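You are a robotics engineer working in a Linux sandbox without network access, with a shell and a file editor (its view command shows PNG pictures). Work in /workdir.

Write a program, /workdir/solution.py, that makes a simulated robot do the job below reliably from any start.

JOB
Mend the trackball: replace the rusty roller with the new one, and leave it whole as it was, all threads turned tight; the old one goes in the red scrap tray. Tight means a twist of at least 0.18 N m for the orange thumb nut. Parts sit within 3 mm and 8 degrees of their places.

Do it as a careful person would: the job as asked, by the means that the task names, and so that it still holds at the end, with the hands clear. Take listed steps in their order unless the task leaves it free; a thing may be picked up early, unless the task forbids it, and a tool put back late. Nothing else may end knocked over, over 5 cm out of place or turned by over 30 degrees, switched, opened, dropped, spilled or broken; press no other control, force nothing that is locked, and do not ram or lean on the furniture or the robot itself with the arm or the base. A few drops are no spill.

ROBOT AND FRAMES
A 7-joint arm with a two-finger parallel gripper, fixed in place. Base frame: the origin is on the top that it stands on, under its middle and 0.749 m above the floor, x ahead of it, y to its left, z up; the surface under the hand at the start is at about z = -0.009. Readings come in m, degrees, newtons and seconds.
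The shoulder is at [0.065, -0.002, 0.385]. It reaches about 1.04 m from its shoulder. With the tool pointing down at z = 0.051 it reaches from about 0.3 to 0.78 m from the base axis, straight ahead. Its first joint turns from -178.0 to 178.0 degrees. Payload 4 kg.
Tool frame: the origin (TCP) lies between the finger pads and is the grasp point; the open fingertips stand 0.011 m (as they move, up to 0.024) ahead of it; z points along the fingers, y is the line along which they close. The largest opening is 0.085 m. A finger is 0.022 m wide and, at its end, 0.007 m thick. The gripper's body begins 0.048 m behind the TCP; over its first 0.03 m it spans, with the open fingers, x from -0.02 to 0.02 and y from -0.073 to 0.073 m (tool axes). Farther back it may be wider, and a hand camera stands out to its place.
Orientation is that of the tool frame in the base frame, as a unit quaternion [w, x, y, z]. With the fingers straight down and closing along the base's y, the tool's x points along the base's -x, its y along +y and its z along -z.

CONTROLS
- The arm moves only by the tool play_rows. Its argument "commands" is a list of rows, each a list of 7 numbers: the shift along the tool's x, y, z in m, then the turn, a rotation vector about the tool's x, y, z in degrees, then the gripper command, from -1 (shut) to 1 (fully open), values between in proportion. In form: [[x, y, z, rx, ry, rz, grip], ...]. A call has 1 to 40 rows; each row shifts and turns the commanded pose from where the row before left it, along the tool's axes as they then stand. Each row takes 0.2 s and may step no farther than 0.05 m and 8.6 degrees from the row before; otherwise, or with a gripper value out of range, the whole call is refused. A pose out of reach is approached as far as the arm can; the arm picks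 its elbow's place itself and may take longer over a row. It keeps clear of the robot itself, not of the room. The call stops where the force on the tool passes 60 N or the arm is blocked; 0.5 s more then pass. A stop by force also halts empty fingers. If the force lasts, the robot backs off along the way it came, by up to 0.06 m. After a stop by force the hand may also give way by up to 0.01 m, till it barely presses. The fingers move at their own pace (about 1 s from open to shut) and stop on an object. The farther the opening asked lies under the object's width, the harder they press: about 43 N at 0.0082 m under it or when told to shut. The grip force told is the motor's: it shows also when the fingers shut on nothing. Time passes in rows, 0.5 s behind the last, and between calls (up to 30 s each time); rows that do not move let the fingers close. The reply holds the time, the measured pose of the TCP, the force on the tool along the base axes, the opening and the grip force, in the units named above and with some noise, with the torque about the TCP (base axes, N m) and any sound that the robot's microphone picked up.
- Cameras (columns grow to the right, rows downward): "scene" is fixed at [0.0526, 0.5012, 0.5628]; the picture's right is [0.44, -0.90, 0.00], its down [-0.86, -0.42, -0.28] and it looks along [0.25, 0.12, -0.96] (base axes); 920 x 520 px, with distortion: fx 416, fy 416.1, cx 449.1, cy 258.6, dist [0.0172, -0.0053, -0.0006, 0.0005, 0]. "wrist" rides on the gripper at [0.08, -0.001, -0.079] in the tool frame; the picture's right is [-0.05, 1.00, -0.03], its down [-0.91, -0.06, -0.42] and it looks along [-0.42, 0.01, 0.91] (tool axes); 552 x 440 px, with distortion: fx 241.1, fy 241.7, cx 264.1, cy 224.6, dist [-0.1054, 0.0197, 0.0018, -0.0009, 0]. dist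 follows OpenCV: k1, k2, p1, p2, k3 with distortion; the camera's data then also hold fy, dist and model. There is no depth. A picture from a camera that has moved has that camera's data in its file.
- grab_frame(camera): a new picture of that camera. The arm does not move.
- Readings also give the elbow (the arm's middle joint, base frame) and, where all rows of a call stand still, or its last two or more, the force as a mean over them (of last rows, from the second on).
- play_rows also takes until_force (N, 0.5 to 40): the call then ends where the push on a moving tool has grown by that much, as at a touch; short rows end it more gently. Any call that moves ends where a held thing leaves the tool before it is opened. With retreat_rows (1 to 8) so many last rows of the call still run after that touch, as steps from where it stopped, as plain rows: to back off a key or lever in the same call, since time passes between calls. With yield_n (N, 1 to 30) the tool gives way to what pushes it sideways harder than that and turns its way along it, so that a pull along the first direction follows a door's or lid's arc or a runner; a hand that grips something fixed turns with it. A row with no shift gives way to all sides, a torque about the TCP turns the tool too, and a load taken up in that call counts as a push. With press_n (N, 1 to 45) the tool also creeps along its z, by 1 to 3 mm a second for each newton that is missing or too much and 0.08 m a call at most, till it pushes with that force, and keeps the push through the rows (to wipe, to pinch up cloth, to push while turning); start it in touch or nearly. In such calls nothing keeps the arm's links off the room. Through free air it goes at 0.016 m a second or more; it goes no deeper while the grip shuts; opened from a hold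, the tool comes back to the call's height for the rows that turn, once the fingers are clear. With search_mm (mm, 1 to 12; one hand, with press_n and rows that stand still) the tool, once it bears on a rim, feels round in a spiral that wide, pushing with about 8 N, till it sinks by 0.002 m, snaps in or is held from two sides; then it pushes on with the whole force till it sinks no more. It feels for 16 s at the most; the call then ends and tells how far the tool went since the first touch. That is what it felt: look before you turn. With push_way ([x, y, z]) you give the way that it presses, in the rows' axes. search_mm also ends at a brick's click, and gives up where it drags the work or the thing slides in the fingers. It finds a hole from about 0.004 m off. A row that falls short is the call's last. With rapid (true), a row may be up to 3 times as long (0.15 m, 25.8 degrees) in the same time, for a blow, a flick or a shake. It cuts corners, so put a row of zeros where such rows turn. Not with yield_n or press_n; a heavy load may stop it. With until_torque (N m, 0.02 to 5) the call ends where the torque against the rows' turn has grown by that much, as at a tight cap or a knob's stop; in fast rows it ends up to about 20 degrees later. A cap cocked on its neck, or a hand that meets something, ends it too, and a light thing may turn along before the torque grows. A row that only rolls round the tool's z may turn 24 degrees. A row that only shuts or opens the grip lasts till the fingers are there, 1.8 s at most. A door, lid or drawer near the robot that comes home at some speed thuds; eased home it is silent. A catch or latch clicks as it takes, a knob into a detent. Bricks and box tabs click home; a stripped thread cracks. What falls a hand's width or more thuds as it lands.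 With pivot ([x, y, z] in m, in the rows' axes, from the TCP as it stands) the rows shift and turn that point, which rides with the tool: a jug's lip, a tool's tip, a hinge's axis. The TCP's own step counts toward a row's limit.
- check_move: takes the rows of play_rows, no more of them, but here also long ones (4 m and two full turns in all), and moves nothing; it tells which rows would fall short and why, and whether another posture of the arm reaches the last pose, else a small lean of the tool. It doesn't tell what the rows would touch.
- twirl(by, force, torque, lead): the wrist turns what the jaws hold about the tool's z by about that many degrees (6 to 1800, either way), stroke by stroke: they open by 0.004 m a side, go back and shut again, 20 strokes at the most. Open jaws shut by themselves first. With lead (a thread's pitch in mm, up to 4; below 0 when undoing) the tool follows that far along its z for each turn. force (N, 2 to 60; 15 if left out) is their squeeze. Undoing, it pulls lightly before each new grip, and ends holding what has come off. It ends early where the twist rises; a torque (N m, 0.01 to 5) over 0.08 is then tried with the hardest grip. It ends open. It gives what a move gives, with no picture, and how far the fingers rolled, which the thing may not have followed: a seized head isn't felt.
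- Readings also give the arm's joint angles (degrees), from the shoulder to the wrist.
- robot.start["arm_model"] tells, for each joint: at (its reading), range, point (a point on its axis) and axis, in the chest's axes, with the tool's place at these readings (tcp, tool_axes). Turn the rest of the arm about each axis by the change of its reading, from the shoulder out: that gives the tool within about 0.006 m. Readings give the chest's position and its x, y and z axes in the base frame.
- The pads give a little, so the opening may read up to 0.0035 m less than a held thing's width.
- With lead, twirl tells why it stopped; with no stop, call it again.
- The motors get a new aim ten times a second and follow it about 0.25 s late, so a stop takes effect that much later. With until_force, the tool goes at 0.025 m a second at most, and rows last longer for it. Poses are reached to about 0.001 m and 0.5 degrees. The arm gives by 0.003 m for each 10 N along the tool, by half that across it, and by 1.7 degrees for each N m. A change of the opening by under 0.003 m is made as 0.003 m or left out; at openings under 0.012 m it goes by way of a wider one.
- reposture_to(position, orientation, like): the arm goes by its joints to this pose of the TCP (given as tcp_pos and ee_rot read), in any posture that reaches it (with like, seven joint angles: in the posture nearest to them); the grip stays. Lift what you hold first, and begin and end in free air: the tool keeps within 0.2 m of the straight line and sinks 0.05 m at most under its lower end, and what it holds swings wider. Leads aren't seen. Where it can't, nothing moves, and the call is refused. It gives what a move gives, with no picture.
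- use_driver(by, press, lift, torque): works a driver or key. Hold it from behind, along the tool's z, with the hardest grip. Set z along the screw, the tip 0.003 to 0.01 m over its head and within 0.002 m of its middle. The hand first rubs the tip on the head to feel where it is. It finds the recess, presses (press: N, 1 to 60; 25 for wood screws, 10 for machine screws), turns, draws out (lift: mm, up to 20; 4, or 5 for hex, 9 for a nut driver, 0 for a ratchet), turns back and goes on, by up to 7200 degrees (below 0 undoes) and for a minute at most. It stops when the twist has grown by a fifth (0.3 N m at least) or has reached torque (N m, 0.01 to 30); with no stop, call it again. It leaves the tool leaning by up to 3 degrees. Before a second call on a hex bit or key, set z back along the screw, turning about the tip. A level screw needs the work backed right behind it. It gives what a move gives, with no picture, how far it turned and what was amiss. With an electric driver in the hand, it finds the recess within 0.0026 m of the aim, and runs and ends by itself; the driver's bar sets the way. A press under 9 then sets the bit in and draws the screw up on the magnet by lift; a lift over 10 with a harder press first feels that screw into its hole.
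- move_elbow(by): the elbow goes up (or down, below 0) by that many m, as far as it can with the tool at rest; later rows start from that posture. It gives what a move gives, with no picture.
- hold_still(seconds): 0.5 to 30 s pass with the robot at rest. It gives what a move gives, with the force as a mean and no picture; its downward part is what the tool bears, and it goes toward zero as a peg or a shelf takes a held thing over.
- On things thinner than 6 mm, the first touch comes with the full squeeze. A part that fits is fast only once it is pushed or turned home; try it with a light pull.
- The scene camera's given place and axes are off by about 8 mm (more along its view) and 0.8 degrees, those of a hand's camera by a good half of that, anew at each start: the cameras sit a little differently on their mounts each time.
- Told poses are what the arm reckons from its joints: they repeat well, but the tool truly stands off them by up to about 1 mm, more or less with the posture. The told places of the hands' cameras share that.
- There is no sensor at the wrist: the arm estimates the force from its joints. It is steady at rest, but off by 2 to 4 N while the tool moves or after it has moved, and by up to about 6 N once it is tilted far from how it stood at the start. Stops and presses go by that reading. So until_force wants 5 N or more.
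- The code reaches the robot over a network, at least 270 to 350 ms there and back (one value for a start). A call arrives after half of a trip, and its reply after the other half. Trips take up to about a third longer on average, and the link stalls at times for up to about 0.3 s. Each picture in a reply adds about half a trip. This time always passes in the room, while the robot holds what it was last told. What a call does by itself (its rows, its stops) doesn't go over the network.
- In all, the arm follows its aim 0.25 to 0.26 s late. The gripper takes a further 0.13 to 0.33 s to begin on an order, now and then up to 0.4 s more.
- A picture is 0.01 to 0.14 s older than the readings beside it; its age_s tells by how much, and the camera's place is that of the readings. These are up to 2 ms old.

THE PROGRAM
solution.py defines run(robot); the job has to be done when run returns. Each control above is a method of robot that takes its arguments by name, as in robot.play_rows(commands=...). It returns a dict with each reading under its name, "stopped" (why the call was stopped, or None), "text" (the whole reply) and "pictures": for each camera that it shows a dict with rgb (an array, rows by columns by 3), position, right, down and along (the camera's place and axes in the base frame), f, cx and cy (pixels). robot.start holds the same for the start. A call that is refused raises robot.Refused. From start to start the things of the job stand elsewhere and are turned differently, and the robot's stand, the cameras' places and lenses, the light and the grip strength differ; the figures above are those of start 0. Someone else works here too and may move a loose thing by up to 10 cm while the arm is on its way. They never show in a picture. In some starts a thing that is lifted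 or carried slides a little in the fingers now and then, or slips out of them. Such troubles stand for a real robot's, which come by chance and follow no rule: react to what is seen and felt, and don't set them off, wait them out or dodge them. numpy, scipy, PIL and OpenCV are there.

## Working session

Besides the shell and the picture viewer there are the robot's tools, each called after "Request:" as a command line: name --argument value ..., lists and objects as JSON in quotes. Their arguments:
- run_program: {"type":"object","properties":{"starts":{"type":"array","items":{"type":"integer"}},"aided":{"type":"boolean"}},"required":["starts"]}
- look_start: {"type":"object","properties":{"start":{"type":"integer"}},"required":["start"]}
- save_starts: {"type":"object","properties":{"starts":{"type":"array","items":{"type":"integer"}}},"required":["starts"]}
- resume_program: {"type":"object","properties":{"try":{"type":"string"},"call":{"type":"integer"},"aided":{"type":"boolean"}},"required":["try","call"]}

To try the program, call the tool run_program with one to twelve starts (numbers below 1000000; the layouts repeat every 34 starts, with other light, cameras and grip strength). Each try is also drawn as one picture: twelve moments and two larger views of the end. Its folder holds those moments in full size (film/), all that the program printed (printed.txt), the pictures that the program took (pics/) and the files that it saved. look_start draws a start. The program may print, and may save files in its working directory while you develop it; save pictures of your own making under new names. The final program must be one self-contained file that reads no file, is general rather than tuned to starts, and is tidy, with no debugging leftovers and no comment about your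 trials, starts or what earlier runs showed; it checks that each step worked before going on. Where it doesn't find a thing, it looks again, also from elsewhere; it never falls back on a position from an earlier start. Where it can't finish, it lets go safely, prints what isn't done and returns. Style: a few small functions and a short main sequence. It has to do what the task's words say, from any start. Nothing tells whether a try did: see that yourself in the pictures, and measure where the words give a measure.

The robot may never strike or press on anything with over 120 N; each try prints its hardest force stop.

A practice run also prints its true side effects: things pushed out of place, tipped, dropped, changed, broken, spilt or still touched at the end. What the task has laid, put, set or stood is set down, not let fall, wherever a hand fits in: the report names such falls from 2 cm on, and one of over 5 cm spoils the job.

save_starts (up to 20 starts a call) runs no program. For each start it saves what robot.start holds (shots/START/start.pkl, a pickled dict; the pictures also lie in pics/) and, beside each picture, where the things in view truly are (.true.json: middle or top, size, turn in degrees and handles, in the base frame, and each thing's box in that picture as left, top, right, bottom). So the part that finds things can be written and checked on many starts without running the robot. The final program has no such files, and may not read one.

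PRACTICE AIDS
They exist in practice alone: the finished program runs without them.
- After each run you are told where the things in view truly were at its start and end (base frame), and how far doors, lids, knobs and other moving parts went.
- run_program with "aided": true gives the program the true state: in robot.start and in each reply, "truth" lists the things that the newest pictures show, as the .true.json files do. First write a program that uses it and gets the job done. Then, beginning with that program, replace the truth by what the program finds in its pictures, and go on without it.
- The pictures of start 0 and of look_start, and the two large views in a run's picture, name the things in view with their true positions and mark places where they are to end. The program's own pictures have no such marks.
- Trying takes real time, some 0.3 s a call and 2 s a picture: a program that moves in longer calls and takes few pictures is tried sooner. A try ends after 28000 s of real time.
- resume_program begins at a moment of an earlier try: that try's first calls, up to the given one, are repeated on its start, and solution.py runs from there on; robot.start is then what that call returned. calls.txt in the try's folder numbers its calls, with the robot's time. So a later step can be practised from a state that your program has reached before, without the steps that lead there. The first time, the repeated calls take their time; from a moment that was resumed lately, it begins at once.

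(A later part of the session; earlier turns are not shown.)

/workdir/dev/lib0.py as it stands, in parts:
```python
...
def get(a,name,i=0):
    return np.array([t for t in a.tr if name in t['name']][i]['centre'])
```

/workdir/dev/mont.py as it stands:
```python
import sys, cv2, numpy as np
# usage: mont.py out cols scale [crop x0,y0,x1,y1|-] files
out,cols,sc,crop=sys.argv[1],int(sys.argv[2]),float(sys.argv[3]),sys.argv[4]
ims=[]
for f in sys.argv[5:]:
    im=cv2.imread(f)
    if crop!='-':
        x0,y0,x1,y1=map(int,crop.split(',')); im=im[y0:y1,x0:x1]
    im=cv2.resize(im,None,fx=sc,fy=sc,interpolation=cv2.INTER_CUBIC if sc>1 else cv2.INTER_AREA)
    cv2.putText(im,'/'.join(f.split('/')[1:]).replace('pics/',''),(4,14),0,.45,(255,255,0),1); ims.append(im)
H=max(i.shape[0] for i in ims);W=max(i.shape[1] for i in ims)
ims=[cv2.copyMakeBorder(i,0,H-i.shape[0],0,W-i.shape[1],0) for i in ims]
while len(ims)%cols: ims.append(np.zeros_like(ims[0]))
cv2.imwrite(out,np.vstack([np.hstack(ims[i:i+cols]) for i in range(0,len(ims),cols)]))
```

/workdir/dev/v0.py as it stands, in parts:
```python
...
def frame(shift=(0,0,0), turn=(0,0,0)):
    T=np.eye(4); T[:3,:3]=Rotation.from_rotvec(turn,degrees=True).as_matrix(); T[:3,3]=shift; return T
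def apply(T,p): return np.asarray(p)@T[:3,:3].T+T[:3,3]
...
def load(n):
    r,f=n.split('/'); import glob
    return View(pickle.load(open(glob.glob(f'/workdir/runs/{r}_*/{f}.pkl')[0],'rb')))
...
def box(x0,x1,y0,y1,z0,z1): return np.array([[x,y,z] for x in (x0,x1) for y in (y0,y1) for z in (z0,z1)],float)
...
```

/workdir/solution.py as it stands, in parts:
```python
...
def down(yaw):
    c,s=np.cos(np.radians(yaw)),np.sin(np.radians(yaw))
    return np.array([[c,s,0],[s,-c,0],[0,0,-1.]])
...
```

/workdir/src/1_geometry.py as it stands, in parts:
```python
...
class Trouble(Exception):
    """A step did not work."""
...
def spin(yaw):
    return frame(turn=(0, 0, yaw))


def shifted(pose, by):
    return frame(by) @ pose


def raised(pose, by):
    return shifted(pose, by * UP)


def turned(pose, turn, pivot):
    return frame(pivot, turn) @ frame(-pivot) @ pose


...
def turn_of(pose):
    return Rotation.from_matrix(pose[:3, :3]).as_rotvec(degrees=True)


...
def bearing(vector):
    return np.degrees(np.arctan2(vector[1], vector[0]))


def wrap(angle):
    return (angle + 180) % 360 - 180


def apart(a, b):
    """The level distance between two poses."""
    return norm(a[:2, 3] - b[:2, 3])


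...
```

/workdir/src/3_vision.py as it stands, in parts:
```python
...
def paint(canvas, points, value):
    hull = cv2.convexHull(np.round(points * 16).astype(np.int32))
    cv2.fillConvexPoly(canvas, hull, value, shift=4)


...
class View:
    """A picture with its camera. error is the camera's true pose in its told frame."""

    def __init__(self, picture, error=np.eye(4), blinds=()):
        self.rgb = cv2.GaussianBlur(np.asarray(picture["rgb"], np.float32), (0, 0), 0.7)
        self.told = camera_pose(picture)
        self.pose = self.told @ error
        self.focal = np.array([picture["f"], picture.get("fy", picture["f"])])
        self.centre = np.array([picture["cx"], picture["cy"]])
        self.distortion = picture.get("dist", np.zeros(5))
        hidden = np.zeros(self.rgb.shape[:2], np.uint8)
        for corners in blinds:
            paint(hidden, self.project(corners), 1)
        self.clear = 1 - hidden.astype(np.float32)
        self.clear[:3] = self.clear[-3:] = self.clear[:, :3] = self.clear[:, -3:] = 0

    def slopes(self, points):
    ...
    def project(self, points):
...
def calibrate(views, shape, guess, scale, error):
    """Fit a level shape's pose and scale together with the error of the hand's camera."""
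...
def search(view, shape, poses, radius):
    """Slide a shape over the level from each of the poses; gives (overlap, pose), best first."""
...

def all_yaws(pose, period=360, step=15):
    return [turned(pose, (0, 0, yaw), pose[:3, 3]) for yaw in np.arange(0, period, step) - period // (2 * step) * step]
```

View /workdir/start0/pics/000_scene.png

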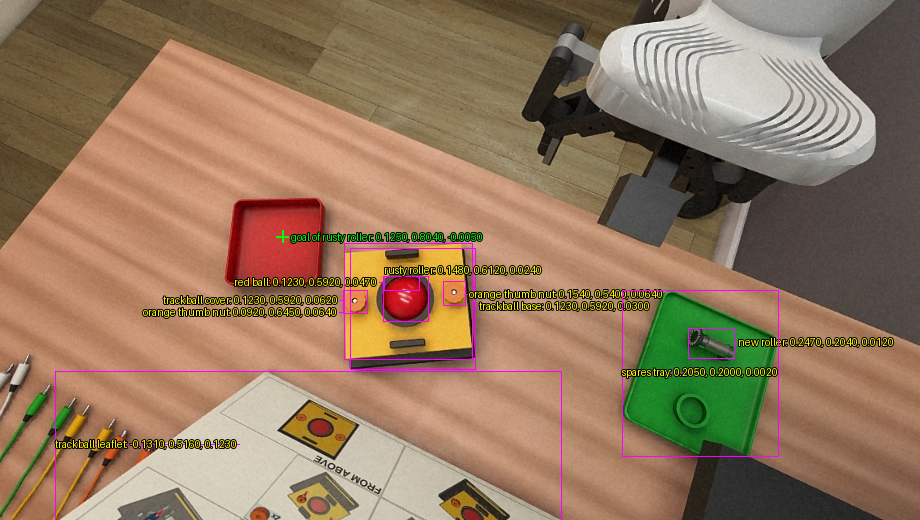

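```bash
cd /workdir && python3 dev/mont.py dev/m.png 4 0.5 - $(for i in 1 2 3 4 5 6 7 8 9 10 11 12 13 14 15 16; do echo shots/$i/pics/000_scene.png; done) && cat shots/0/pics/000_scene.true.json | python3 -c "
import json,sys
d=json.load(sys.stdin)
for t in d['things']: print(t)
"; python3 -c "
import pickle
d=pickle.load(open('/workdir/shots/0/start.pkl','rb'))
print(d['arm_model']); print([k for k in d])"; ls runs/010_start0 runs/015_start0
```

```text
{'name': 'trackball base', 'centre': [0.123, 0.592, 0.03], 'size': [0.168, 0.156, 0.079], 'yaw': 120.0, 'tilt': 0, 'foot_top_z': [-0.009, 0.07], 'box': [350, 248, 475, 369]}
{'name': 'new roller', 'centre': [0.247, 0.204, 0.012], 'size': [0.049, 0.027, 0.027], 'yaw': 89.0, 'tilt': 0, 'foot_top_z': [-0.002, 0.025], 'box': [688, 328, 734, 358]}
{'name': 'red ball', 'centre': [0.123, 0.592, 0.047], 'size': [0.06, 0.06, 0.06], 'yaw': 120.0, 'tilt': 1, 'foot_top_z': [0.017, 0.078], 'box': [383, 276, 428, 321]}
{'name': 'trackball cover', 'centre': [0.123, 0.592, 0.062], 'size': [0.154, 0.135, 0.021], 'yaw': 120.0, 'tilt': 0, 'foot_top_z': [0.052, 0.073], 'box': [344, 243, 472, 359]}
{'name': 'orange thumb nut', 'centre': [0.154, 0.54, 0.064], 'size': [0.026, 0.026, 0.016], 'yaw': 120.0, 'tilt': 0, 'foot_top_z': [0.056, 0.072], 'box': [443, 281, 465, 305]}
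{'name': 'orange thumb nut', 'centre': [0.092, 0.645, 0.064], 'size': [0.026, 0.026, 0.016], 'yaw': 120.0, 'tilt': 0, 'foot_top_z': [0.056, 0.072], 'box': [343, 290, 367, 313]}
{'name': 'rusty roller', 'centre': [0.148, 0.612, 0.024], 'size': [0.049, 0.027, 0.027], 'yaw': 120.0, 'tilt': 2, 'foot_top_z': [0.011, 0.038], 'box': [384, 276, 419, 290]}
{'name': 'scrap', 'top': [0.125, 0.804, -0.005], 'size': [0.121, 0.121], 'yaw': 117.0}
{'name': 'spares tray', 'centre': [0.205, 0.2, 0.002], 'size': [0.158, 0.19, 0.023], 'yaw': 89.0, 'tilt': 0, 'foot_top_z': [-0.009, 0.014], 'box': [622, 290, 778, 456]}
{'name': 'trackball leaflet', 'centre': [-0.131, 0.516, 0.123], 'size': [0.42, 0.193, 0.265], 'yaw': 91.0, 'tilt': 0, 'foot_top_z': [-0.009, 0.256], 'box': [55, 371, 561, 523]}
{'at': [63.53, 30.08, -7.7, 86.38, 4.3, 63.86, 107.93], 'range': [[-175.0, 175.0], [-126.0, 126.0], [-175.0, 175.0], [2.0, 145.0], [-175.0, 175.0], [-117.0, 117.0], [-175.0, 175.0]], 'point': [[0.06, 0.0, -0.1283], [0.0648, -0.0024, 0.0], [0.1175, 0.0891, 0.1821], [0.1585, 0.1857, 0.3646], [0.21, 0.3658, 0.2731], [0.2391, 0.4564, 0.2264], [0.2389, 0.4563, 0.0589]], 'axis': [[0.0, 0.0, 1.0], [-0.8952, 0.4458, 0.0], [-0.2234, -0.4486, -0.8654], [-0.9388, 0.3379, 0.0672], [-0.2759, -0.8541, 0.441], [-0.9516, 0.3073, -0.0001], [0.0001, 0.0006, 1.0]], 'slides': [False, False, False, False, False, False, False], 'tcp': [0.2389, 0.4562, -0.0831], 'tool_axes': [[-1.0, -0.0006, 0.0001], [-0.0006, 1.0, -0.0006], [-0.0001, -0.0006, -1.0]]}
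['stopped', 'text', 't', 'tcp_pos', 'ee_rot', 'wrist_force', 'wrist_torque', 'gripper_width', 'grasp_force', 'joint angles', 'elbow', 'chest position', 'chest axes', 'pictures', 'arm_model']
runs/010_start0:
b0.pkl
b0.png
b1.pkl
b1.png
b2.pkl
b2.png
b3.pkl
b3.png
calls.txt
film
film.png
in0.pkl
in0.png
in1.pkl
in1.png
in2.pkl
in2.png
in3.pkl
in3.png
pics
printed.txt
r0.pkl
r0.png
r1.pkl
r1.png
r2.pkl
r2.png
r3.pkl
r3.png
s0.pkl
s0.png
s1.pkl
s1.png
s2.pkl
s2.png
s3.pkl
s3.png
s4.pkl
s4.png
s5.pkl
s5.png
s6.pkl
s6.png
side.pkl
side.png
side2.pkl
side2.png
solution.py

runs/015_start0:
calls.txt
film
film.png
pics
printed.txt
solution.py
t.pkl
t.png
```

View /workdir/dev/m.png

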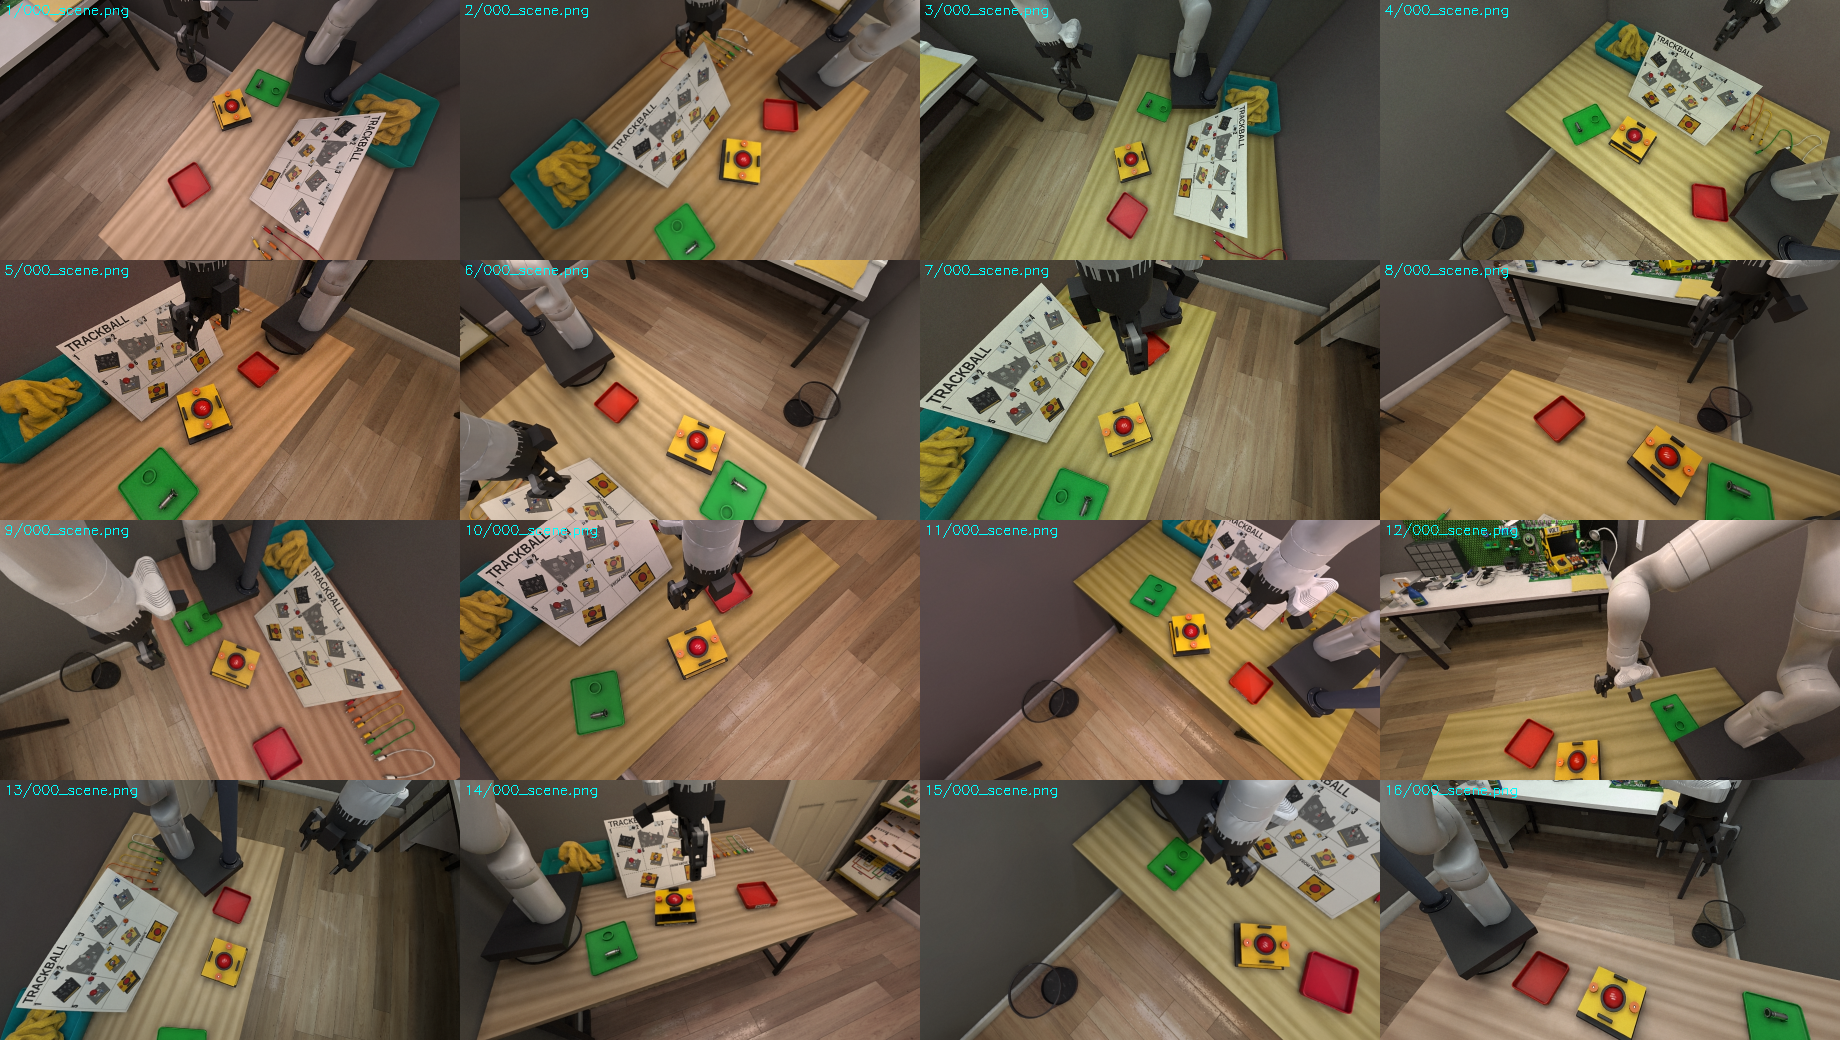

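```bash
cd /workdir && python3 dev/mont.py dev/m.png 3 1 - runs/010_start0/{in0,in1,s0,s2,r1,b1}.png; python3 - <<'E'
import json,numpy as np,pickle
for s in range(34):
    T={t['name']:t for c in ('scene','wrist') for t in json.load(open(f'shots/{s}/pics/000_{c}.true.json'))['things']}
    d=pickle.load(open(f'shots/{s}/start.pkl','rb'))
    def f(n):
        if n not in T: return '   -   '
        t=T[n]; c=np.array(t.get('centre',t.get('top')))*1e3-[60,0,0]
        return '(%4d,%4d) r%3d a%4d y%4d'%(c[0],c[1],np.hypot(*c[:2]),np.degrees(np.arctan2(c[1],c[0])),t['yaw'])
    print(s,'TB',f('trackball base'),'| NR',f('new roller'),'| SC',f('scrap')[:22],'| L',f('trackball leaflet')[:11], round(d['joint angles'][6]))
E
```

```text
0 TB (  63, 592) r595 a  83 y 120 | NR ( 187, 204) r276 a  47 y  89 | SC (  65, 804) r806 a  85 | L (-191, 516) 108
1 TB ( 271, 329) r426 a  50 y 129 | NR ( 191, 146) r240 a  37 y  82 | SC ( 322, 697) r767 a  65 | L    -    135
2 TB (  21,-465) r465 a -87 y 133 | NR ( 128,-787) r797 a -80 y  87 | SC ( -14,-213) r213 a -93 | L (-220,-557) -51
3 TB ( 246, 469) r529 a  62 y 107 | NR ( 174, 148) r228 a  40 y  67 | SC ( 252, 681) r726 a  69 | L    -    137
4 TB ( 488, 241) r544 a  26 y-167 | NR ( 697, 380) r793 a  28 y 168 | SC ( 113, 204) r233 a  61 | L ( 482, -38) -141
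5 TB ( -44,-551) r552 a -94 y 157 | NR (  80,-793) r797 a -84 y  93 | SC ( -35,-263) r265 a -97 | L (-283,-520) -80
6 TB (  96,-571) r579 a -80 y 117 | NR ( 116,-756) r764 a -81 y 107 | SC ( -34,-262) r264 a -97 | L (-255,-599) -64
7 TB ( 195, 552) r585 a  70 y-177 | NR ( 370, 738) r825 a  63 y-126 | SC (   3, 249) r249 a  89 | L ( 404, 295) 103
8 TB ( 269, 279) r387 a  46 y  31 | NR ( 148, 123) r192 a  39 y  49 | SC ( 512, 557) r756 a  47 | L    -    139
9 TB (  44, 421) r423 a  84 y 135 | NR ( 156, 197) r251 a  51 y  96 | SC (  46, 775) r776 a  86 | L    -    123
10 TB ( 231,-400) r461 a -59 y  83 | NR ( 249,-771) r810 a -72 y  71 | SC ( 102,-200) r224 a -62 | L (-121,-545) -114
11 TB ( 344, 360) r497 a  46 y 152 | NR ( 596, 405) r720 a  34 y-155 | SC (  43, 275) r278 a  81 | L ( 408,  16) 122
12 TB ( 133, 539) r555 a  76 y  73 | NR ( 189, 123) r225 a  33 y  87 | SC ( 267, 692) r741 a  68 | L ( -94, 471) 117
13 TB ( 170, 452) r482 a  69 y-151 | NR ( 461, 600) r756 a  52 y-136 | SC ( -12, 295) r295 a  92 | L    -    59
14 TB ( 407,  26) r407 a   3 y  -6 | NR ( 176,-131) r219 a -36 y  14 | SC ( 758,  38) r758 a   2 | L    -    -141
15 TB (  57, 609) r611 a  84 y 143 | NR ( 146, 238) r279 a  58 y 104 | SC ( -47, 802) r803 a  93 | L (-250, 449) 104
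16 TB (  94,-420) r430 a -77 y 111 | NR ( 376,-729) r820 a -62 y 120 | SC (  -4,-228) r228 a -91 | L    -    -130
17 TB (  69,-438) r443 a -81 y 129 | NR (  37,-811) r811 a -87 y  94 | SC (  18,-236) r236 a -85 | L    -    -122
18 TB ( 220, 518) r562 a  66 y-102 | NR ( 412, 703) r814 a  59 y-135 | SC (  24, 297) r297 a  85 | L    -    84
19 TB (  81,-426) r433 a -79 y  69 | NR ( 148,-755) r769 a -78 y 130 | SC (  22,-242) r242 a -84 | L    -    -136
20 TB ( -27, 495) r495 a  93 y 156 | NR ( 142, 207) r251 a  55 y  85 | SC (   9, 779) r779 a  89 | L (-248, 428) 61
21 TB ( 280, 289) r402 a  45 y  64 | NR ( 162,  84) r182 a  27 y  23 | SC ( 614, 427) r747 a  34 | L    -    145
22 TB ( 354, 252) r434 a  35 y  68 | NR ( 161,  92) r185 a  29 y  42 | SC ( 525, 495) r721 a  43 | L    -    -149
23 TB ( 366, 352) r507 a  43 y -84 | NR ( 527, 565) r772 a  46 y-149 | SC (  49, 250) r254 a  78 | L ( 471, 148) 137
24 TB ( 202, 486) r526 a  67 y  84 | NR ( 140, 192) r237 a  53 y  86 | SC ( 187, 704) r728 a  75 | L (-136, 512) 89
25 TB ( 234, 417) r478 a  60 y  82 | NR ( 218, 139) r258 a  32 y  61 | SC ( 222, 732) r764 a  73 | L (-107, 459) 83
26 TB ( 145,-508) r528 a -74 y 134 | NR ( 131,-810) r820 a -80 y  97 | SC ( 139,-240) r277 a -59 | L (-194,-529) -111
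27 TB ( 336, 461) r570 a  53 y-137 | NR ( 431, 675) r800 a  57 y-145 | SC (  43, 356) r358 a  83 | L ( 425, 239) 105
28 TB ( 505, 252) r564 a  26 y-156 | NR ( 747, 319) r812 a  23 y 171 | SC ( 124, 199) r234 a  58 | L    -    121
29 TB ( 386, 267) r469 a  34 y -97 | NR ( 744, 374) r832 a  26 y 154 | SC ( 130, 265) r295 a  63 | L    -    123
30 TB ( -16,-630) r630 a -91 y  87 | NR (  40,-830) r830 a -87 y  79 | SC (  14,-255) r255 a -86 | L    -    -132
31 TB ( 360, 439) r567 a  50 y-130 | NR ( 401, 691) r798 a  59 y-136 | SC (   3, 243) r243 a  89 | L    -    90
32 TB ( 381, 281) r473 a  36 y  72 | NR ( 178, 104) r206 a  30 y  58 | SC ( 469, 584) r749 a  51 | L    -    140
33 TB ( 253, 378) r454 a  56 y  19 | NR ( 109, 148) r183 a  53 y  61 | SC ( 420, 607) r738 a  55 | L ( -14, 524) 83
```

View /workdir/dev/m.png

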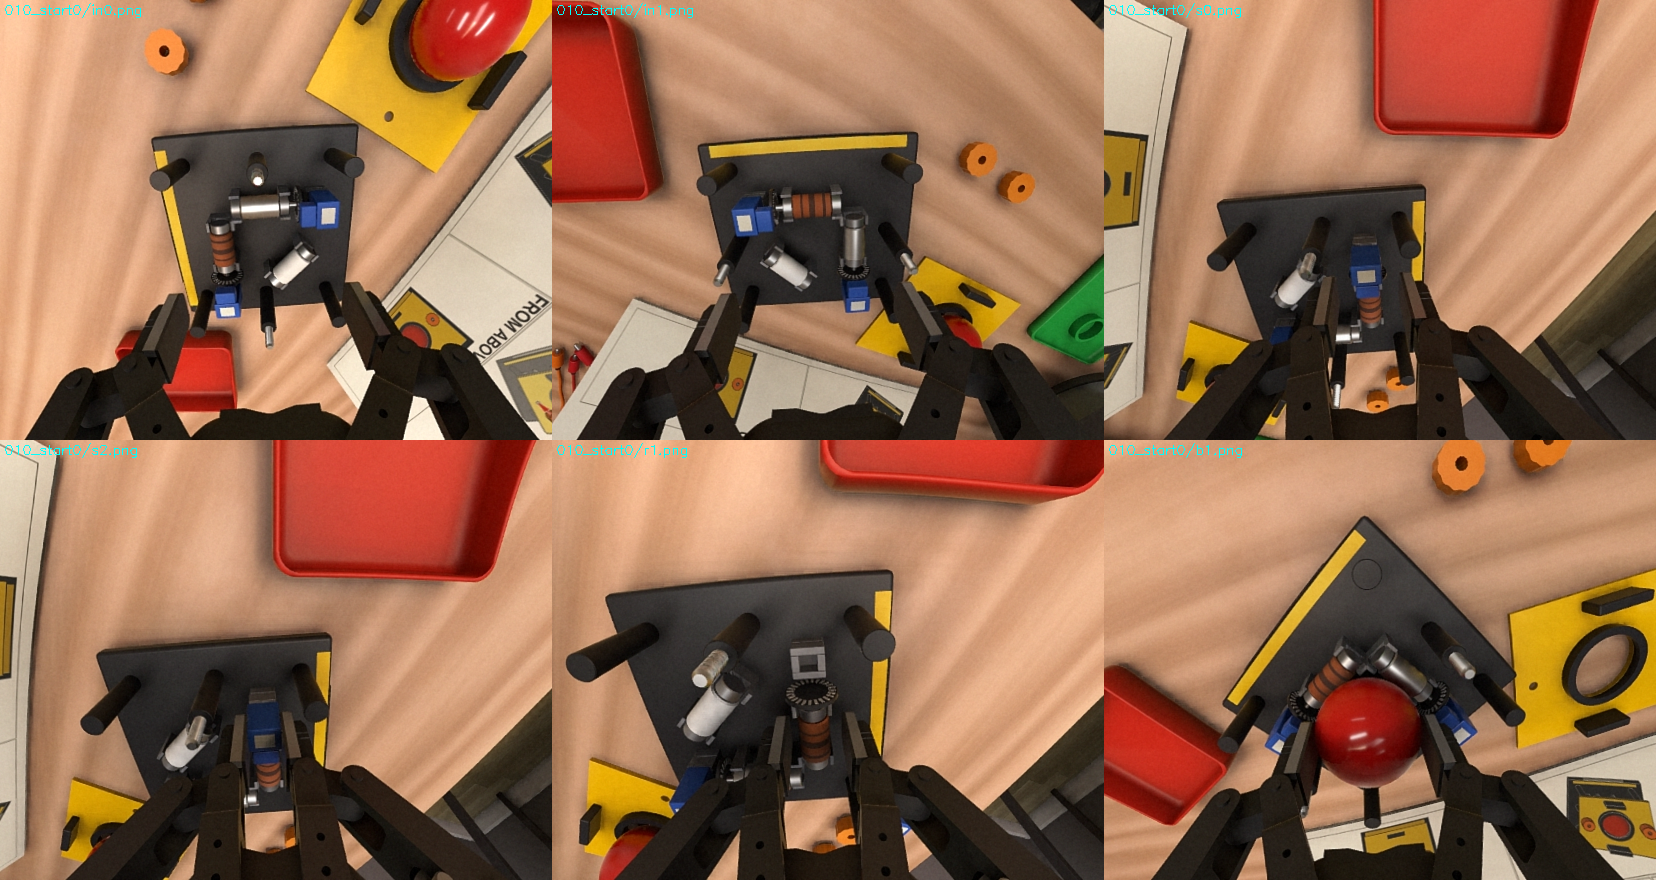

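```bash
cd /workdir && for r in 013 014 015; do echo == $r; sed -n '/^def run/,$p' runs/${r}_start0/solution.py; cut -c1-230 runs/${r}_start0/printed.txt | tail -22; done; ls runs/015_start0/pics; cat runs/015_start0/pics/*wrist.json | head -c 900
```

```text
== 013
def run(robot):
    a=A(robot); a.g=-1
    def nut():
        a.snap('t'); return [(t['yaw']) for t in a.tr if 'base' in t['name'] or 'nut' in t['name'] and t['centre'][2]>.03]
    a.grip(.036); roll(a,-150); a.grip(0); roll(a,20)
    for th in (.08,.12,.16,.2,.25,.3,.35,.4,.5,.6,.8):
        y0=yawof(a)
        a.take(robot.play_rows(commands=[[0,0,0,0,0,1.5,-1]]*40,until_torque=th))
        print(th,round(y0-yawof(a),1),a.o['wrist_torque'],a.o['wrist_force'],a.o['gripper_width'],nut(),(a.o['stopped'] or '')[:60],a.o.get('heard'))
        a.grip(.036); roll(a,-20); roll(a,4);a.grip(0,3); print('     zero',a.o['wrist_torque'])
0.08 19.9 [-0.01, 0.06, -0.04] [-0.2, -1.0, 0.5] 0.0256 [121.0, -129.0] stopped in row 15: the torque grew by the amount asked; the  None
     zero [0.23, 0.11, -0.07]
0.12 8.1 [0.01, 0.19, 0.03] [1.2, -0.6, -0.3] 0.026 [121.0, -137.0] stopped in row 6: the torque grew by the amount asked; the c None
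     zero [0.06, 0.23, -0.1]
0.16 30.0 [0.09, 0.0, -0.04] [0.2, -0.7, -0.3] 0.0256 [121.0, -166.0] stopped in row 21: the torque grew by the amount asked; the  None
     zero [-0.02, -0.04, 0.18]
0.2 39.8 [0.19, 0.19, 0.16] [1.2, -0.9, -0.5] 0.0252 [121.0, 173.0] stopped in row 28: the torque grew by the amount asked; the  None
     zero [-0.1, 0.17, 0.01]
0.25 0.7 [0.13, 0.13, -0.22] [0.4, -1.3, -0.7] 0.026 [121.0, 173.0] stopped in row 2: the torque grew by the amount asked; the c None
     zero [0.25, 0.39, -0.1]
0.3 1.2 [0.05, 0.22, -0.42] [1.3, -0.5, 0.0] 0.0252 [121.0, 174.0] stopped in row 3: the torque grew by the amount asked; the c None
     zero [0.08, -0.01, -0.24]
0.35 17.9 [-0.11, 0.01, -0.2] [0.5, -1.2, -0.2] 0.0256 [121.0, 173.0] stopped in row 13: the torque grew by the amount asked; the  None
     zero [0.12, 0.26, -0.26]
0.4 16.4 [-0.32, 0.08, -0.16] [0.7, 0.4, 0.8] 0.0252 [121.0, 173.0] stopped in row 12: the torque grew by the amount asked; the  None
     zero [-0.24, 0.26, 0.22]
0.5 19.0 [-0.02, 0.21, -0.07] [0.3, -0.3, -0.7] 0.0256 [121.0, 172.0] stopped in row 14: the torque grew by the amount asked; the  None
     zero [-0.01, 0.22, -0.03]
0.6 59.5 [-0.15, 0.03, 0.37] [1.1, -0.5, 0.6] 0.026 [121.0, 165.0]  None
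     zero [-0.07, 0.18, -0.08]
0.8 59.5 [-0.07, 0.07, 0.17] [0.7, 0.7, -1.0] 0.026 [121.0, 163.0]  None
     zero [-0.24, 0.15, 0.02]
== 014
def run(robot):
    a=A(robot); a.g=-1
    ex=np.array([np.cos(np.radians(120)),np.sin(np.radians(120)),0]); ey=np.cross([0,0,1],ex)
    def st():
        a.snap('t'); print('    ',[(t['centre'],t['yaw'],t['tilt']) for t in a.tr if 'base' in t['name'] or 'sensor' in t['name'] and t['centre'][1]>.6])
    p=np.array([.1282,.643,.0578])
    for d in ((0,0),(.7,0),(-.7,0),(1.4,0),(-1.4,0),(-2.1,0),(0,.7),(0,-.7),(0,1.4),(0,-1.4),(0,2.1),(0,-2.1)):
        settle(a,p+Z*.012+ex*d[0]*1e-3+ey*d[1]*1e-3,down(120),2)
        e0=(a.p-p)*1e3
        a.go(a.p-Z*.010,step=.0015,until_force=8); e=(a.p-p)*1e3
        print(d,'from %.1f %.1f to %.1f %.1f z %.1f'%(e0@ex,e0@ey,e@ex,e@ey,e[2]),a.o['wrist_force'],a.o.get('heard'))
        a.go([*a.p[:2],.070])
    settle(a,p+Z*.012+ex*.0015+ey*.001,down(120),2)
    a.take(robot.play_rows(commands=[[0,0,0,0,0,0,-1]]*5,press_n=8,search_mm=3)); a.show('search'); st()
    for f in (12,18,25):
        a.take(robot.play_rows(commands=[[0,0,0,0,0,0,-1]]*8,press_n=f)); a.show('press'); st()
(0, 0) from -0.3 0.2 to 0.3 -0.2 z 9.1 [0.2, -0.5, 0.7] None
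(0.7, 0) from 0.8 -0.1 to 0.3 0.2 z 2.8 [0.6, 0.2, 1.6] None
(-0.7, 0) from -0.3 -0.1 to 0.1 0.5 z 3.0 [-0.8, 1.6, 1.5] None
(1.4, 0) from 1.0 -0.5 to 0.6 0.1 z 9.5 [0.9, -0.7, 1.3] None
(-1.4, 0) from -1.4 0.1 to -0.7 0.3 z 3.0 [-0.7, 1.6, 2.1] None
(-2.1, 0) from -2.1 -0.2 to -1.3 0.0 z 2.7 [-0.2, 2.2, 2.0] None
(0, 0.7) from -0.0 0.9 to 0.1 1.2 z 9.7 [0.3, -0.9, 0.9] None
(0, -0.7) from 0.5 -1.2 to -1.0 -0.2 z 8.8 [0.1, -0.3, -0.5] None
(0, 1.4) from -0.1 2.0 to 0.3 2.0 z 9.8 [0.9, 0.5, 1.2] None
(0, -1.4) from -0.3 -1.5 to 0.1 -1.9 z 9.7 [0.3, -0.8, 1.8] None
(0, 2.1) from -0.1 2.2 to 0.6 2.1 z 9.9 [0.4, -0.5, 1.7] None
(0, -2.1) from -0.2 -2.2 to -0.1 -2.4 z 9.9 [0.4, 0.4, 0.5] None
search 682.8 [128.3 641.6  60.7] F [0.6, -0.64, 7.2] T [0.0, 0.06, 0.1] w 0.0188 42.6 [77, 68, -17, 58, 20, 56, 25] the tool went since the first touch: [0.0013, -0.0043, -0.0072] stopped in row 5: it sank and bears again, or is h
     [([0.124, 0.591, 0.03], 120.0, 0), ([0.131, 0.639, 0.033], 120.0, 1)]
press 685.8 [128.6 642.1  60.5] F [0.61, -4.19, 10.69] T [-0.18, 0.11, 0.07] w 0.0188 42.9 [77, 68, -17, 58, 20, 56, 25]
     [([0.124, 0.591, 0.03], 120.0, 0), ([0.131, 0.639, 0.032], 120.0, 1)]
press 688.6 [128.6 642.5  60.3] F [0.23, -7.46, 17.51] T [-0.28, 0.13, 0.05] w 0.0188 43.3 [77, 68, -17, 58, 20, 56, 25]
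     [([0.124, 0.591, 0.03], 120.0, 0), ([0.131, 0.639, 0.032], 120.0, 1)]
press 691.5 [128.6 642.6  60.2] F [0.05, -10.44, 23.85] T [-0.39, 0.13, 0.04] w 0.0188 43.0 [77, 68, -17, 58, 20, 56, 25]
     [([0.124, 0.591, 0.03], 120.0, 0), ([0.131, 0.639, 0.032], 120.0, 1)]
== 015
def run(robot):
    a=A(robot); a.g=-1
    ex=np.array([np.cos(np.radians(120)),np.sin(np.radians(120)),0]); ey=np.cross([0,0,1],ex)
    def st():
        a.snap('t'); print('    ',[(t['centre'],t['yaw'],t['tilt'],t['foot_top_z']) for t in a.tr if 'base' in t['name'] or 'sensor' in t['name'] and t['centre'][1]>.6])
    p=np.array([.1282,.643,.0578])
    for k in range(2):
        for d in ((-.7,0),(-1.4,0),(0,0),(-.7,.4),(-.7,-.4)):
            settle(a,p+Z*.012+ex*d[0]*1e-3+ey*d[1]*1e-3,down(120),2)
            a.go(a.p-Z*.014,step=.0015,until_force=7); a.show('in')
            if a.p[2]<.063: break
            a.go([*a.p[:2],.070])
        st()
        if k==0:
            for f in (6,12,20,30,42):
                a.take(robot.play_rows(commands=[[0,0,0,0,0,0,-1]]*8,press_n=f,yield_n=2)); a.show('press'); st()
            a.take(robot.play_rows(commands=[[0,0,0,0,0,0,-1]]*8,press_n=1,yield_n=2)); a.show('relax')
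        else:
            a.grip(.03); st(); a.go(a.p+Z*.025); a.grip(.012)
            for f in (6,12,20,30,42):
                a.take(robot.play_rows(commands=[[0,0,0,0,0,0,a.g]]*8,press_n=f,yield_n=2)); a.show('press'); st()
            a.go(a.p+Z*.03); a.grip(.03); settle(a,p,down(120),2); a.grip(0)
        for i in range(7):
            a.go(a.p+Z*.0015,hold=2); a.show('pull')
            if a.p[2]>.063: break
        st(); a.go(a.p+Z*.01)
     [([0.123, 0.587, 0.033], 121.0, 1, [-0.01, 0.075]), ([0.129, 0.635, 0.035], 120.0, 1, [0.017, 0.053])]
in 653.5 [127.6 644.5  60.1] F [0.1, 3.2, -3.4] T [-0.18, 0.02, -0.03] w 0.0188 42.7 [77, 69, -18, 56, 20, 58, 26]
     [([0.123, 0.593, 0.031], 120.0, 1, [-0.009, 0.071]), ([0.13, 0.641, 0.033], 120.0, 1, [0.015, 0.05])]
     [([0.123, 0.593, 0.03], 120.0, 0, [-0.009, 0.07]), ([0.13, 0.641, 0.031], 120.0, 0, [0.014, 0.049])]
press 661.4 [129.  642.6  72.9] F [0.63, 0.13, 1.86] T [0.05, 0.1, -0.04] w 0.0116 0.2 [77, 68, -18, 57, 20, 58, 26]
     [([0.123, 0.593, 0.03], 120.0, 0, [-0.009, 0.07]), ([0.13, 0.641, 0.031], 120.0, 0, [0.014, 0.049])]
press 664.2 [129.  642.7  72.8] F [0.07, -3.05, 10.95] T [0.0, 0.14, -0.06] w 0.0116 0.2 [77, 68, -18, 57, 20, 58, 26]
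     [([0.123, 0.593, 0.03], 120.0, 0, [-0.009, 0.07]), ([0.13, 0.641, 0.031], 120.0, 0, [0.014, 0.049])]
press 667.1 [129.2 642.5  72.7] F [0.62, -3.01, 18.56] T [-0.03, 0.21, -0.04] w 0.0116 0.2 [76, 68, -18, 57, 20, 58, 26]
     [([0.123, 0.593, 0.03], 120.0, 0, [-0.009, 0.07]), ([0.13, 0.641, 0.031], 120.0, 0, [0.014, 0.049])]
press 670.0 [129.3 642.5  72.7] F [0.92, -2.63, 27.99] T [-0.06, 0.19, -0.01] w 0.012 0.6 [76, 68, -18, 57, 19, 58, 26]
     [([0.123, 0.593, 0.03], 120.0, 0, [-0.009, 0.07]), ([0.13, 0.641, 0.031], 120.0, 0, [0.014, 0.049])]
press 672.9 [129.3 642.5  72.6] F [0.71, -2.62, 39.86] T [-0.05, 0.09, 0.01] w 0.012 1.2 [76, 68, -18, 57, 19, 58, 26]
     [([0.123, 0.593, 0.03], 120.0, 0, [-0.009, 0.07]), ([0.13, 0.641, 0.031], 120.0, 0, [0.014, 0.049])]
pull 682.4 [128.1 643.6  58. ] F [1.56, 0.54, -2.92] T [0.03, 0.0, -0.12] w 0.0188 42.9 [77, 69, -17, 56, 20, 57, 25]
pull 683.8 [128.1 643.6  58. ] F [1.23, 1.81, -7.46] T [0.06, -0.01, -0.11] w 0.0188 42.9 [77, 69, -17, 56, 20, 57, 25]
pull 685.4 [127.8 643.4  58.9] F [0.68, 1.06, -10.35] T [0.16, 0.02, -0.14] w 0.0188 43.1 [77, 69, -18, 57, 20, 57, 25]
pull 686.8 [127.2 642.8  60.2] F [0.32, 0.03, -11.24] T [0.14, 0.17, -0.19] w 0.0192 42.6 [77, 69, -18, 57, 20, 57, 25]
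pull 688.2 [128.2 642.7  61.2] F [-0.12, -0.96, -11.56] T [0.11, 0.16, -0.21] w 0.0188 42.8 [77, 69, -18, 57, 20, 57, 25]
pull 689.6 [128.  642.5  62.4] F [0.16, -0.05, -11.17] T [0.06, 0.17, -0.23] w 0.0192 43.0 [77, 68, -18, 57, 20, 57, 25]
pull 691.1 [127.9 642.3  63.6] F [0.32, -0.53, -12.53] T [0.11, 0.15, -0.17] w 0.0188 42.9 [77, 68, -18, 57, 20, 57, 25]
     [([0.123, 0.592, 0.034], 120.0, 2, [-0.01, 0.077]), ([0.13, 0.64, 0.037], 120.0, 2, [0.019, 0.055])]
304_wrist.json
304_wrist.png
306_wrist.json
306_wrist.png
308_wrist.json
308_wrist.png
310_wrist.json
310_wrist.png
312_wrist.json
312_wrist.png
314_wrist.json
314_wrist.png
324_wrist.json
324_wrist.png
329_wrist.json
329_wrist.png
331_wrist.json
331_wrist.png
335_wrist.json
335_wrist.png
337_wrist.json
337_wrist.png
339_wrist.json
339_wrist.png
341_wrist.json
341_wrist.png
344_wrist.json
344_wrist.png
357_wrist.json
357_wrist.png
{"position": [0.0872, 0.7131, 0.138], "right": [0.8893, 0.4562, 0.0318], "down": [0.4021, -0.8132, 0.4207], "along": [0.2178, -0.3614, -0.9067], "f": 241.1, "cx": 264.1, "cy": 224.6, "fy": 241.7, "dist": [-0.1054, 0.0197, 0.0018, -0.0009, 0], "model": "radial", "age_s": 0.136}{"position": [0.0877, 0.7132, 0.1382], "right": [0.8892, 0.4563, 0.0319], "down": [0.4027, -0.814, 0.4186], "along": [0.217, -0.3594, -0.9076], "f": 241.1, "cx": 264.1, "cy": 224.6, "fy": 241.7, "dist": [-0.1054, 0.0197, 0.0018, -0.0009, 0], "model": "radial", "age_s": 0.138}{"position": [0.0872, 0.7132, 0.1382], "right": [0.8895, 0.4557, 0.0341], "down": [0.4018, -0.8156, 0.4164], "along": [0.2176, -0.3567, -0.9085], "f": 241.1, "cx": 264.1, "cy": 224.6, "fy": 241.7, "dist": [-0.1054, 0.0197, 0.0018, -0.0009, 0], "model": "radial", "age_s": 0.128}{"position": [0.0875, 0.7131, 0.1382], "right": [0.8894, 0.4559,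 0.03
```

```bash
cd /workdir && python3 - <<'E'
import re
p='src/3_vision.py'; s=open(p).read()
s=s.replace('''    def __init__(self, picture, error=np.eye(4), blinds=()):''','''    def __init__(self, picture, error=np.eye(4)):''')
s=s.replace('''        hidden = np.zeros(self.rgb.shape[:2], np.uint8)
        for corners in blinds:
            paint(hidden, self.project(corners), 1)
        self.clear = 1 - hidden.astype(np.float32)
        self.clear[:3] = self.clear[-3:] = self.clear[:, :3] = self.clear[:, -3:] = 0
''','''        self.clear = np.zeros(self.rgb.shape[:2], np.float32)
        self.clear[3:-3, 3:-3] = 1

    def hide(self, solids):
        """Disregard the pixels that these solids cover."""
        for corners in solids:
            paint(self.clear, self.project(corners), 0)
        return self
''')
s=s[:s.index('def all_yaws')]+'''def all_yaws(pose, period=360):
    yaws = sorted(range(-period // 2, period // 2, 15), key=abs) or [0]
    return [turned(pose, (0, 0, yaw), pose[:3, 3]) for yaw in yaws]


'''
open(p,'w').write(s)
E
cat > src/4_hand.py <<'E'
# ---------------------------------------------------------------- the hand

SHOULDER = np.array([60.0, 0.0, 385.0])
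WRIST = (0, 0, -309.5)
REACH = (260, 718)
WIDE = 85
SURVEY_HEIGHT = 330


def upright(position, yaw):
    """A tool pose with the fingers straight down."""
    return frame(position, (0, 0, yaw)) @ frame(turn=(180, 0, 0))


def azimuth(pose):
    return bearing(pose[:3, 3] - SHOULDER)


def roll_of(tool):
    """The wrist's turn from its middle, where the hand's camera is on the side away from the arm."""
    return wrap(bearing(tool[:3, 0]) - azimuth(tool))


def lean_for(tool):
    """The least turn about the TCP, toward or away from the arm, that brings a pose into reach."""
    axis = spin(azimuth(tool))[:3, 1]
    for angle in sorted(range(-45, 46), key=abs):
        wrist = apply(turned(tool, angle * axis, tool[:3, 3]), WRIST) - SHOULDER
        if norm(wrist[:2]) > REACH[0] and norm(wrist) < REACH[1]:
            return angle * axis
    raise Trouble("a place is out of reach")


def leaning(tool):
    return turned(tool, lean_for(tool), tool[:3, 3])


def fingertip(width):
    """How far the fingertips stand ahead of the TCP."""
    return np.sqrt(57.15 ** 2 - (width / 2 - 5.4) ** 2) - 33


def fingers(width):
    tip, face = fingertip(width), width / 2 - 1
    pad = np.r_[box((-12, 12), (face, face + 10), [tip + 1]),
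                box((-14, 14), (face, face + 22), [tip - 40])]
    links = np.r_[box((-21, 21), (face, face + 36), [tip - 36]), box((-21, 21), (0, 75), [-55])]
    return [solid * [1, side, 1] for solid in (pad, links) for side in (-1, 1)]


def line(start, end, step=40):
    shift, turn = end[:3, 3] - start[:3, 3], turn_of(end @ inv(start))
    count = int(max(norm(shift) / step, norm(turn) / 8)) + 1
    return [shifted(turned(start, turn * share, start[:3, 3]), shift * share)
            for share in np.arange(1, count + 1) / count]


class Hand:
    """The robot's controls, in terms of tool poses."""

    def __init__(self, robot):
        self.robot = robot
        self.opening = WIDE
        self.camera_error = np.eye(4)
        self.cruise = 155
        self.read(robot.start)

    def read(self, reply):
        self.reply = reply
        self.pose = frame(np.multiply(reply["tcp_pos"], 1000))
        self.pose[:3, :3] = Rotation.from_quat(np.roll(reply["ee_rot"], -1)).as_matrix()
        self.width = reply["gripper_width"] * 1000
        self.force = np.array(reply.get("mean force", reply["wrist_force"]))
        self.twist = reply["wrist_torque"][2]
        last_joint = reply["joint angles"][6]
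        self.roll = last_joint + wrap(roll_of(self.pose) - last_joint)

    def follow(self, poses, **options):
        """Go through the poses, one row each. Gives the reason if the robot stopped early."""
        steps = [inv(a) @ b for a, b in zip([self.pose] + poses, poses)]
        grip = 2 * self.opening / WIDE - 1
        rows = np.round([[*step[:3, 3] / 1000, *turn_of(step), grip] for step in steps], 6).tolist()
        for first in range(0, len(rows), 40):
            self.read(self.robot.play_rows(commands=rows[first:first + 40], **options))
            if self.reply["stopped"]:
                break
        return self.reply["stopped"]

    def go(self, poses):
        """Go through poses in free air and come to rest."""
        stop = self.follow(poses + poses[-1:])
        if stop:
            raise Trouble(f"a move ended early ({stop})")

    def settle(self, goal, within=0.35):
        for _ in range(4):
            self.go(line(self.pose, goal))
            if apart(self.pose, goal) < within:
                break

    def above(self, tool, height=None):
        return raised(tool, (height or self.cruise) - tool[2, 3])

    def rise(self):
        if self.pose[2, 3] < self.cruise - 3:
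            self.go(line(self.pose, self.above(self.pose)))

    def travel(self, tool, height=None):
        """Go to a pose high over tool, rolling the way round that the wrist allows."""
        goal = leaning(self.above(tool, height))
        top = max(goal[2, 3], self.pose[2, 3])
        start, end = leaning(self.above(self.pose, top)), leaning(self.above(goal, top))
        roll = self.roll - roll_of(goal)
        count = abs(roll) / 8 + len(line(start, end @ spin(-roll)))
        level = line(start, end @ spin(-roll), (apart(start, end) + 1e-9) / count)
        level = [pose @ spin(roll * (i + 1) / len(level)) for i, pose in enumerate(level)]
        self.go(line(self.pose, start) + level + line(end, goal))

    def hover(self, pose, roll=0, height=None):
        """Bring the camera over a pose."""
        yaw = azimuth(pose) + roll
        self.travel(upright(pose[:3, 3], yaw) @ frame((-55, 0, 0)), height)

    def feel(self, goal, force=7, step=2):
        """Move slowly toward goal. True if the tool met something on the way."""
        return bool(self.follow(line(self.pose, goal, step), until_force=force))

    def stand(self, rows=3, **options):
        return self.follow([self.pose] * rows, **options)

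    def set_fingers(self, opening):
        if opening != self.opening:
            self.opening = opening
            self.stand(1)

    def look(self):
        picture = self.robot.grab_frame(camera="wrist")["pictures"]["wrist"]
        return View(picture, self.camera_error).hide(apply(self.pose, s) for s in fingers(self.width))

    def overview(self):
        return View(self.robot.grab_frame(camera="scene")["pictures"]["scene"])


E
cat > dev/tail.py <<'E'


# ---- development logging
import pickle as _pk, time as _tm
_run = run
class _Spy:
    def __init__(s, r): s.r = r; s.start = r.start; s.Refused = r.Refused; s.n = 0; s.log = []; s.f = open("log.txt", "w")
    def __getattr__(s, name):
        def call(**kw):
            import inspect
            who = '<'.join(f.function for f in inspect.stack(0)[1:7] if f.function not in ('follow', 'run', '<module>', 'go', 'stand'))
            o = getattr(s.r, name)(**kw); s.n += 1
            s.log.append((name, kw, {k: ({c: {a: b for a, b in p.items() if a != 'rgb'} for c, p in v.items()} if k == 'pictures' else v) for k, v in o.items()}))
            opt = {k: v for k, v in kw.items() if k != 'commands'}
            if 'tcp_pos' in o:
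                ex = [l[:90] for l in o['text'].split('\n') if not l.startswith(('chest', 'elbow', 'ee_rot', 'joint', 't:', 'tcp', 'wrist', 'mean', 'gr'))]
                print(s.n, 't%.0f' % o['t'], who, len(kw.get('commands', [])), opt or '', np.round(np.multiply(o['tcp_pos'], 1e3), 1).tolist(), 'F', o.get('mean force', o['wrist_force']), 'T', o['wrist_torque'][2], 'w%.1f' % (o['gripper_width'] * 1e3), 'j', [round(x) for x in o['joint angles']], *ex, file=s.f, flush=True)
            else:
                print(s.n, who, opt, file=s.f, flush=True)
            return o
        return call
def run(robot):
    global SPY
    SPY = _Spy(robot); t0 = _tm.time(); c0 = _tm.process_time()
    try: _run(SPY)
    finally:
        _pk.dump((robot.start, SPY.log), open("log.pkl", "wb"))
        print('calls', SPY.n, 'real %.0f' % (_tm.time() - t0), 'cpu %.0f' % (_tm.process_time() - c0))
E
cat > dev/e_survey.py <<'E'
def run(robot):
    hand = Hand(robot)
    scene = View(robot.start["pictures"]["scene"])
    o = frame((60, 0, -5))
    base = search(scene, CLOSED, all_yaws(o, 180), 900)[0][1]
    scrap = search(scene, SCRAP_TRAY, all_yaws(o, 90), 900)[0][1]
    spares = search(scene, SPARES_TRAY, all_yaws(o, 180), 900)[0][1]
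    side = np.sign(hand.roll)
    hand.hover(base, 90 * side, SURVEY_HEIGHT); views = [hand.look()]
    sc, base = search(views[0], CLOSED, all_yaws(base, 180), 150)[0]
    for roll in (90, 0, -90):
        hand.hover(base, roll * side); views.append(hand.look())
    base, scale, err = calibrate(views, CLOSED[:4], base, 1, np.eye(4))
    print(sc, base[:3, 3], scale, err[:3, 3], turn_of(err))
    hand.set_fingers(0)
    tool = upright(apply(base, np.array([48, 40, 62.2]) * scale) + UP * fingertip(0), azimuth(base) - 90 * side)
    hand.travel(tool); hand.go(line(hand.pose, raised(tool, 18))); hand.feel(raised(tool, -15), 6, 1.5); hand.stand()
    for i in range(3):
        hand.go([raised(hand.pose, -1.5)] * 2)
    hand.rise(); hand.set_fingers(WIDE)
    hand.hover(base, -90 * side, SURVEY_HEIGHT); views.append(hand.look())
    hand.hover(spares, 0, 220); hand.look()
    hand.hover(spares, 0); hand.look()
    hand.hover(scrap, 0); hand.look()
E
cat src/[1-4]*.py dev/e_survey.py dev/tail.py > solution.py
cat > dev/t_blind.py <<'E'
import pickle,json,time,glob
exec(''.join(open(f).read() for f in sorted(glob.glob('/workdir/src/[1-4]*.py'))))
D=np.load('dev/D.npy'); print(D)
E
python3 dev/t_blind.py; sed -n 1,30p dev/v0.py
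```

```text
[[ 9.99991613e-01 -3.34620586e-03 -2.36170060e-03  1.59516208e+00]
 [ 3.32591735e-03  9.99957978e-01 -8.54291101e-03 -3.86423607e+00]
 [ 2.39018769e-03  8.53498453e-03  9.99960720e-01 -1.54004366e+01]
 [ 0.00000000e+00  0.00000000e+00  0.00000000e+00  1.00000000e+00]]
import numpy as np, cv2, pickle
from scipy.spatial.transform import Rotation
from scipy.optimize import least_squares
def frame(shift=(0,0,0), turn=(0,0,0)):
    T=np.eye(4); T[:3,:3]=Rotation.from_rotvec(turn,degrees=True).as_matrix(); T[:3,3]=shift; return T
def apply(T,p): return np.asarray(p)@T[:3,:3].T+T[:3,3]
class View:
    def __init__(s,d):
        s.rgb=d['rgb']; s.told=np.eye(4); s.told[:3]=np.c_[d['right'],d['down'],d['along'],np.array(d['position'])*1000]
        s.f=np.array([d['f'],d['fy']]); s.c=np.array([d['cx'],d['cy']]); s.dist=np.array(d['dist']); s.d=d
    def project(s,P,D):
        q=apply(np.linalg.inv(s.told@D),P); x,y=q[...,0]/q[...,2],q[...,1]/q[...,2]; r=x*x+y*y
        k1,k2,p1,p2,k3=s.dist; k=1+r*(k1+r*(k2+r*k3))
        return np.stack([x*k+2*p1*x*y+p2*(r+2*x*x),y*k+p1*(r+2*y*y)+2*p2*x*y],-1)*s.f+s.c
def load(n):
    r,f=n.split('/'); import glob
    return View(pickle.load(open(glob.glob(f'/workdir/runs/{r}_*/{f}.pkl')[0],'rb')))
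def ramp(v,a,b): return np.clip((v-a)/(b-a),0,1)
def tone(rgb,name):
    if name[0]=='~': return 1-tone(rgb,name[1:])
    r,g,b=np.moveaxis(rgb.astype(np.float32)+4,-1,0)
    if name=='yellow': return ramp(g/r,.55,.66)*ramp(b/g,.55,.35)*ramp(g/r,1.2,1.05)*ramp(r,35,70)
    if name=='orange': return ramp(g/r,.68,.58)*ramp(g/r,.3,.4)*ramp(b/g,.75,.55)*ramp(r,35,60)
    if name=='red': return ramp(g/r,.45,.3)*ramp(r,30,60)
    if name=='blue': return ramp(b/r,1.25,1.7)*ramp(b/g,1.1,1.3)
    if name=='green': return ramp(g/r,1.3,1.9)*ramp(g/b,1.25,1.6)*ramp(g,25,45)
    if name=='dark': return ramp(r,100,60)
    if name=='rust': return ramp(g/r,.85,.65)
    if name=='light': return ramp(g,40,110)
def box(x0,x1,y0,y1,z0,z1): return np.array([[x,y,z] for x in (x0,x1) for y in (y0,y1) for z in (z0,z1)],float)
```

```bash
cd /workdir && cat >> dev/t_blind.py <<'E'
ims=[]
for n,w in (('in0',85),('s0',33),('s2',19),('r1',16.4),('b1',60),('in2',85)):
    d=pickle.load(open(f'runs/010_start0/{n}.pkl','rb')); P=frame(d['p']*1000); P[:3,:3]=d['R']
    v=View(d,D).hide(apply(P,s) for s in fingers(w))
    im=d['rgb'][:,:,::-1].copy(); im[v.clear==0]=im[v.clear==0]*.7+[70,30,0]; ims.append(im)
cv2.imwrite('dev/m.png',np.vstack([np.hstack(ims[:3]),np.hstack(ims[3:])]))
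E
python3 dev/t_blind.py >/dev/null
```

```text
(no output)
```

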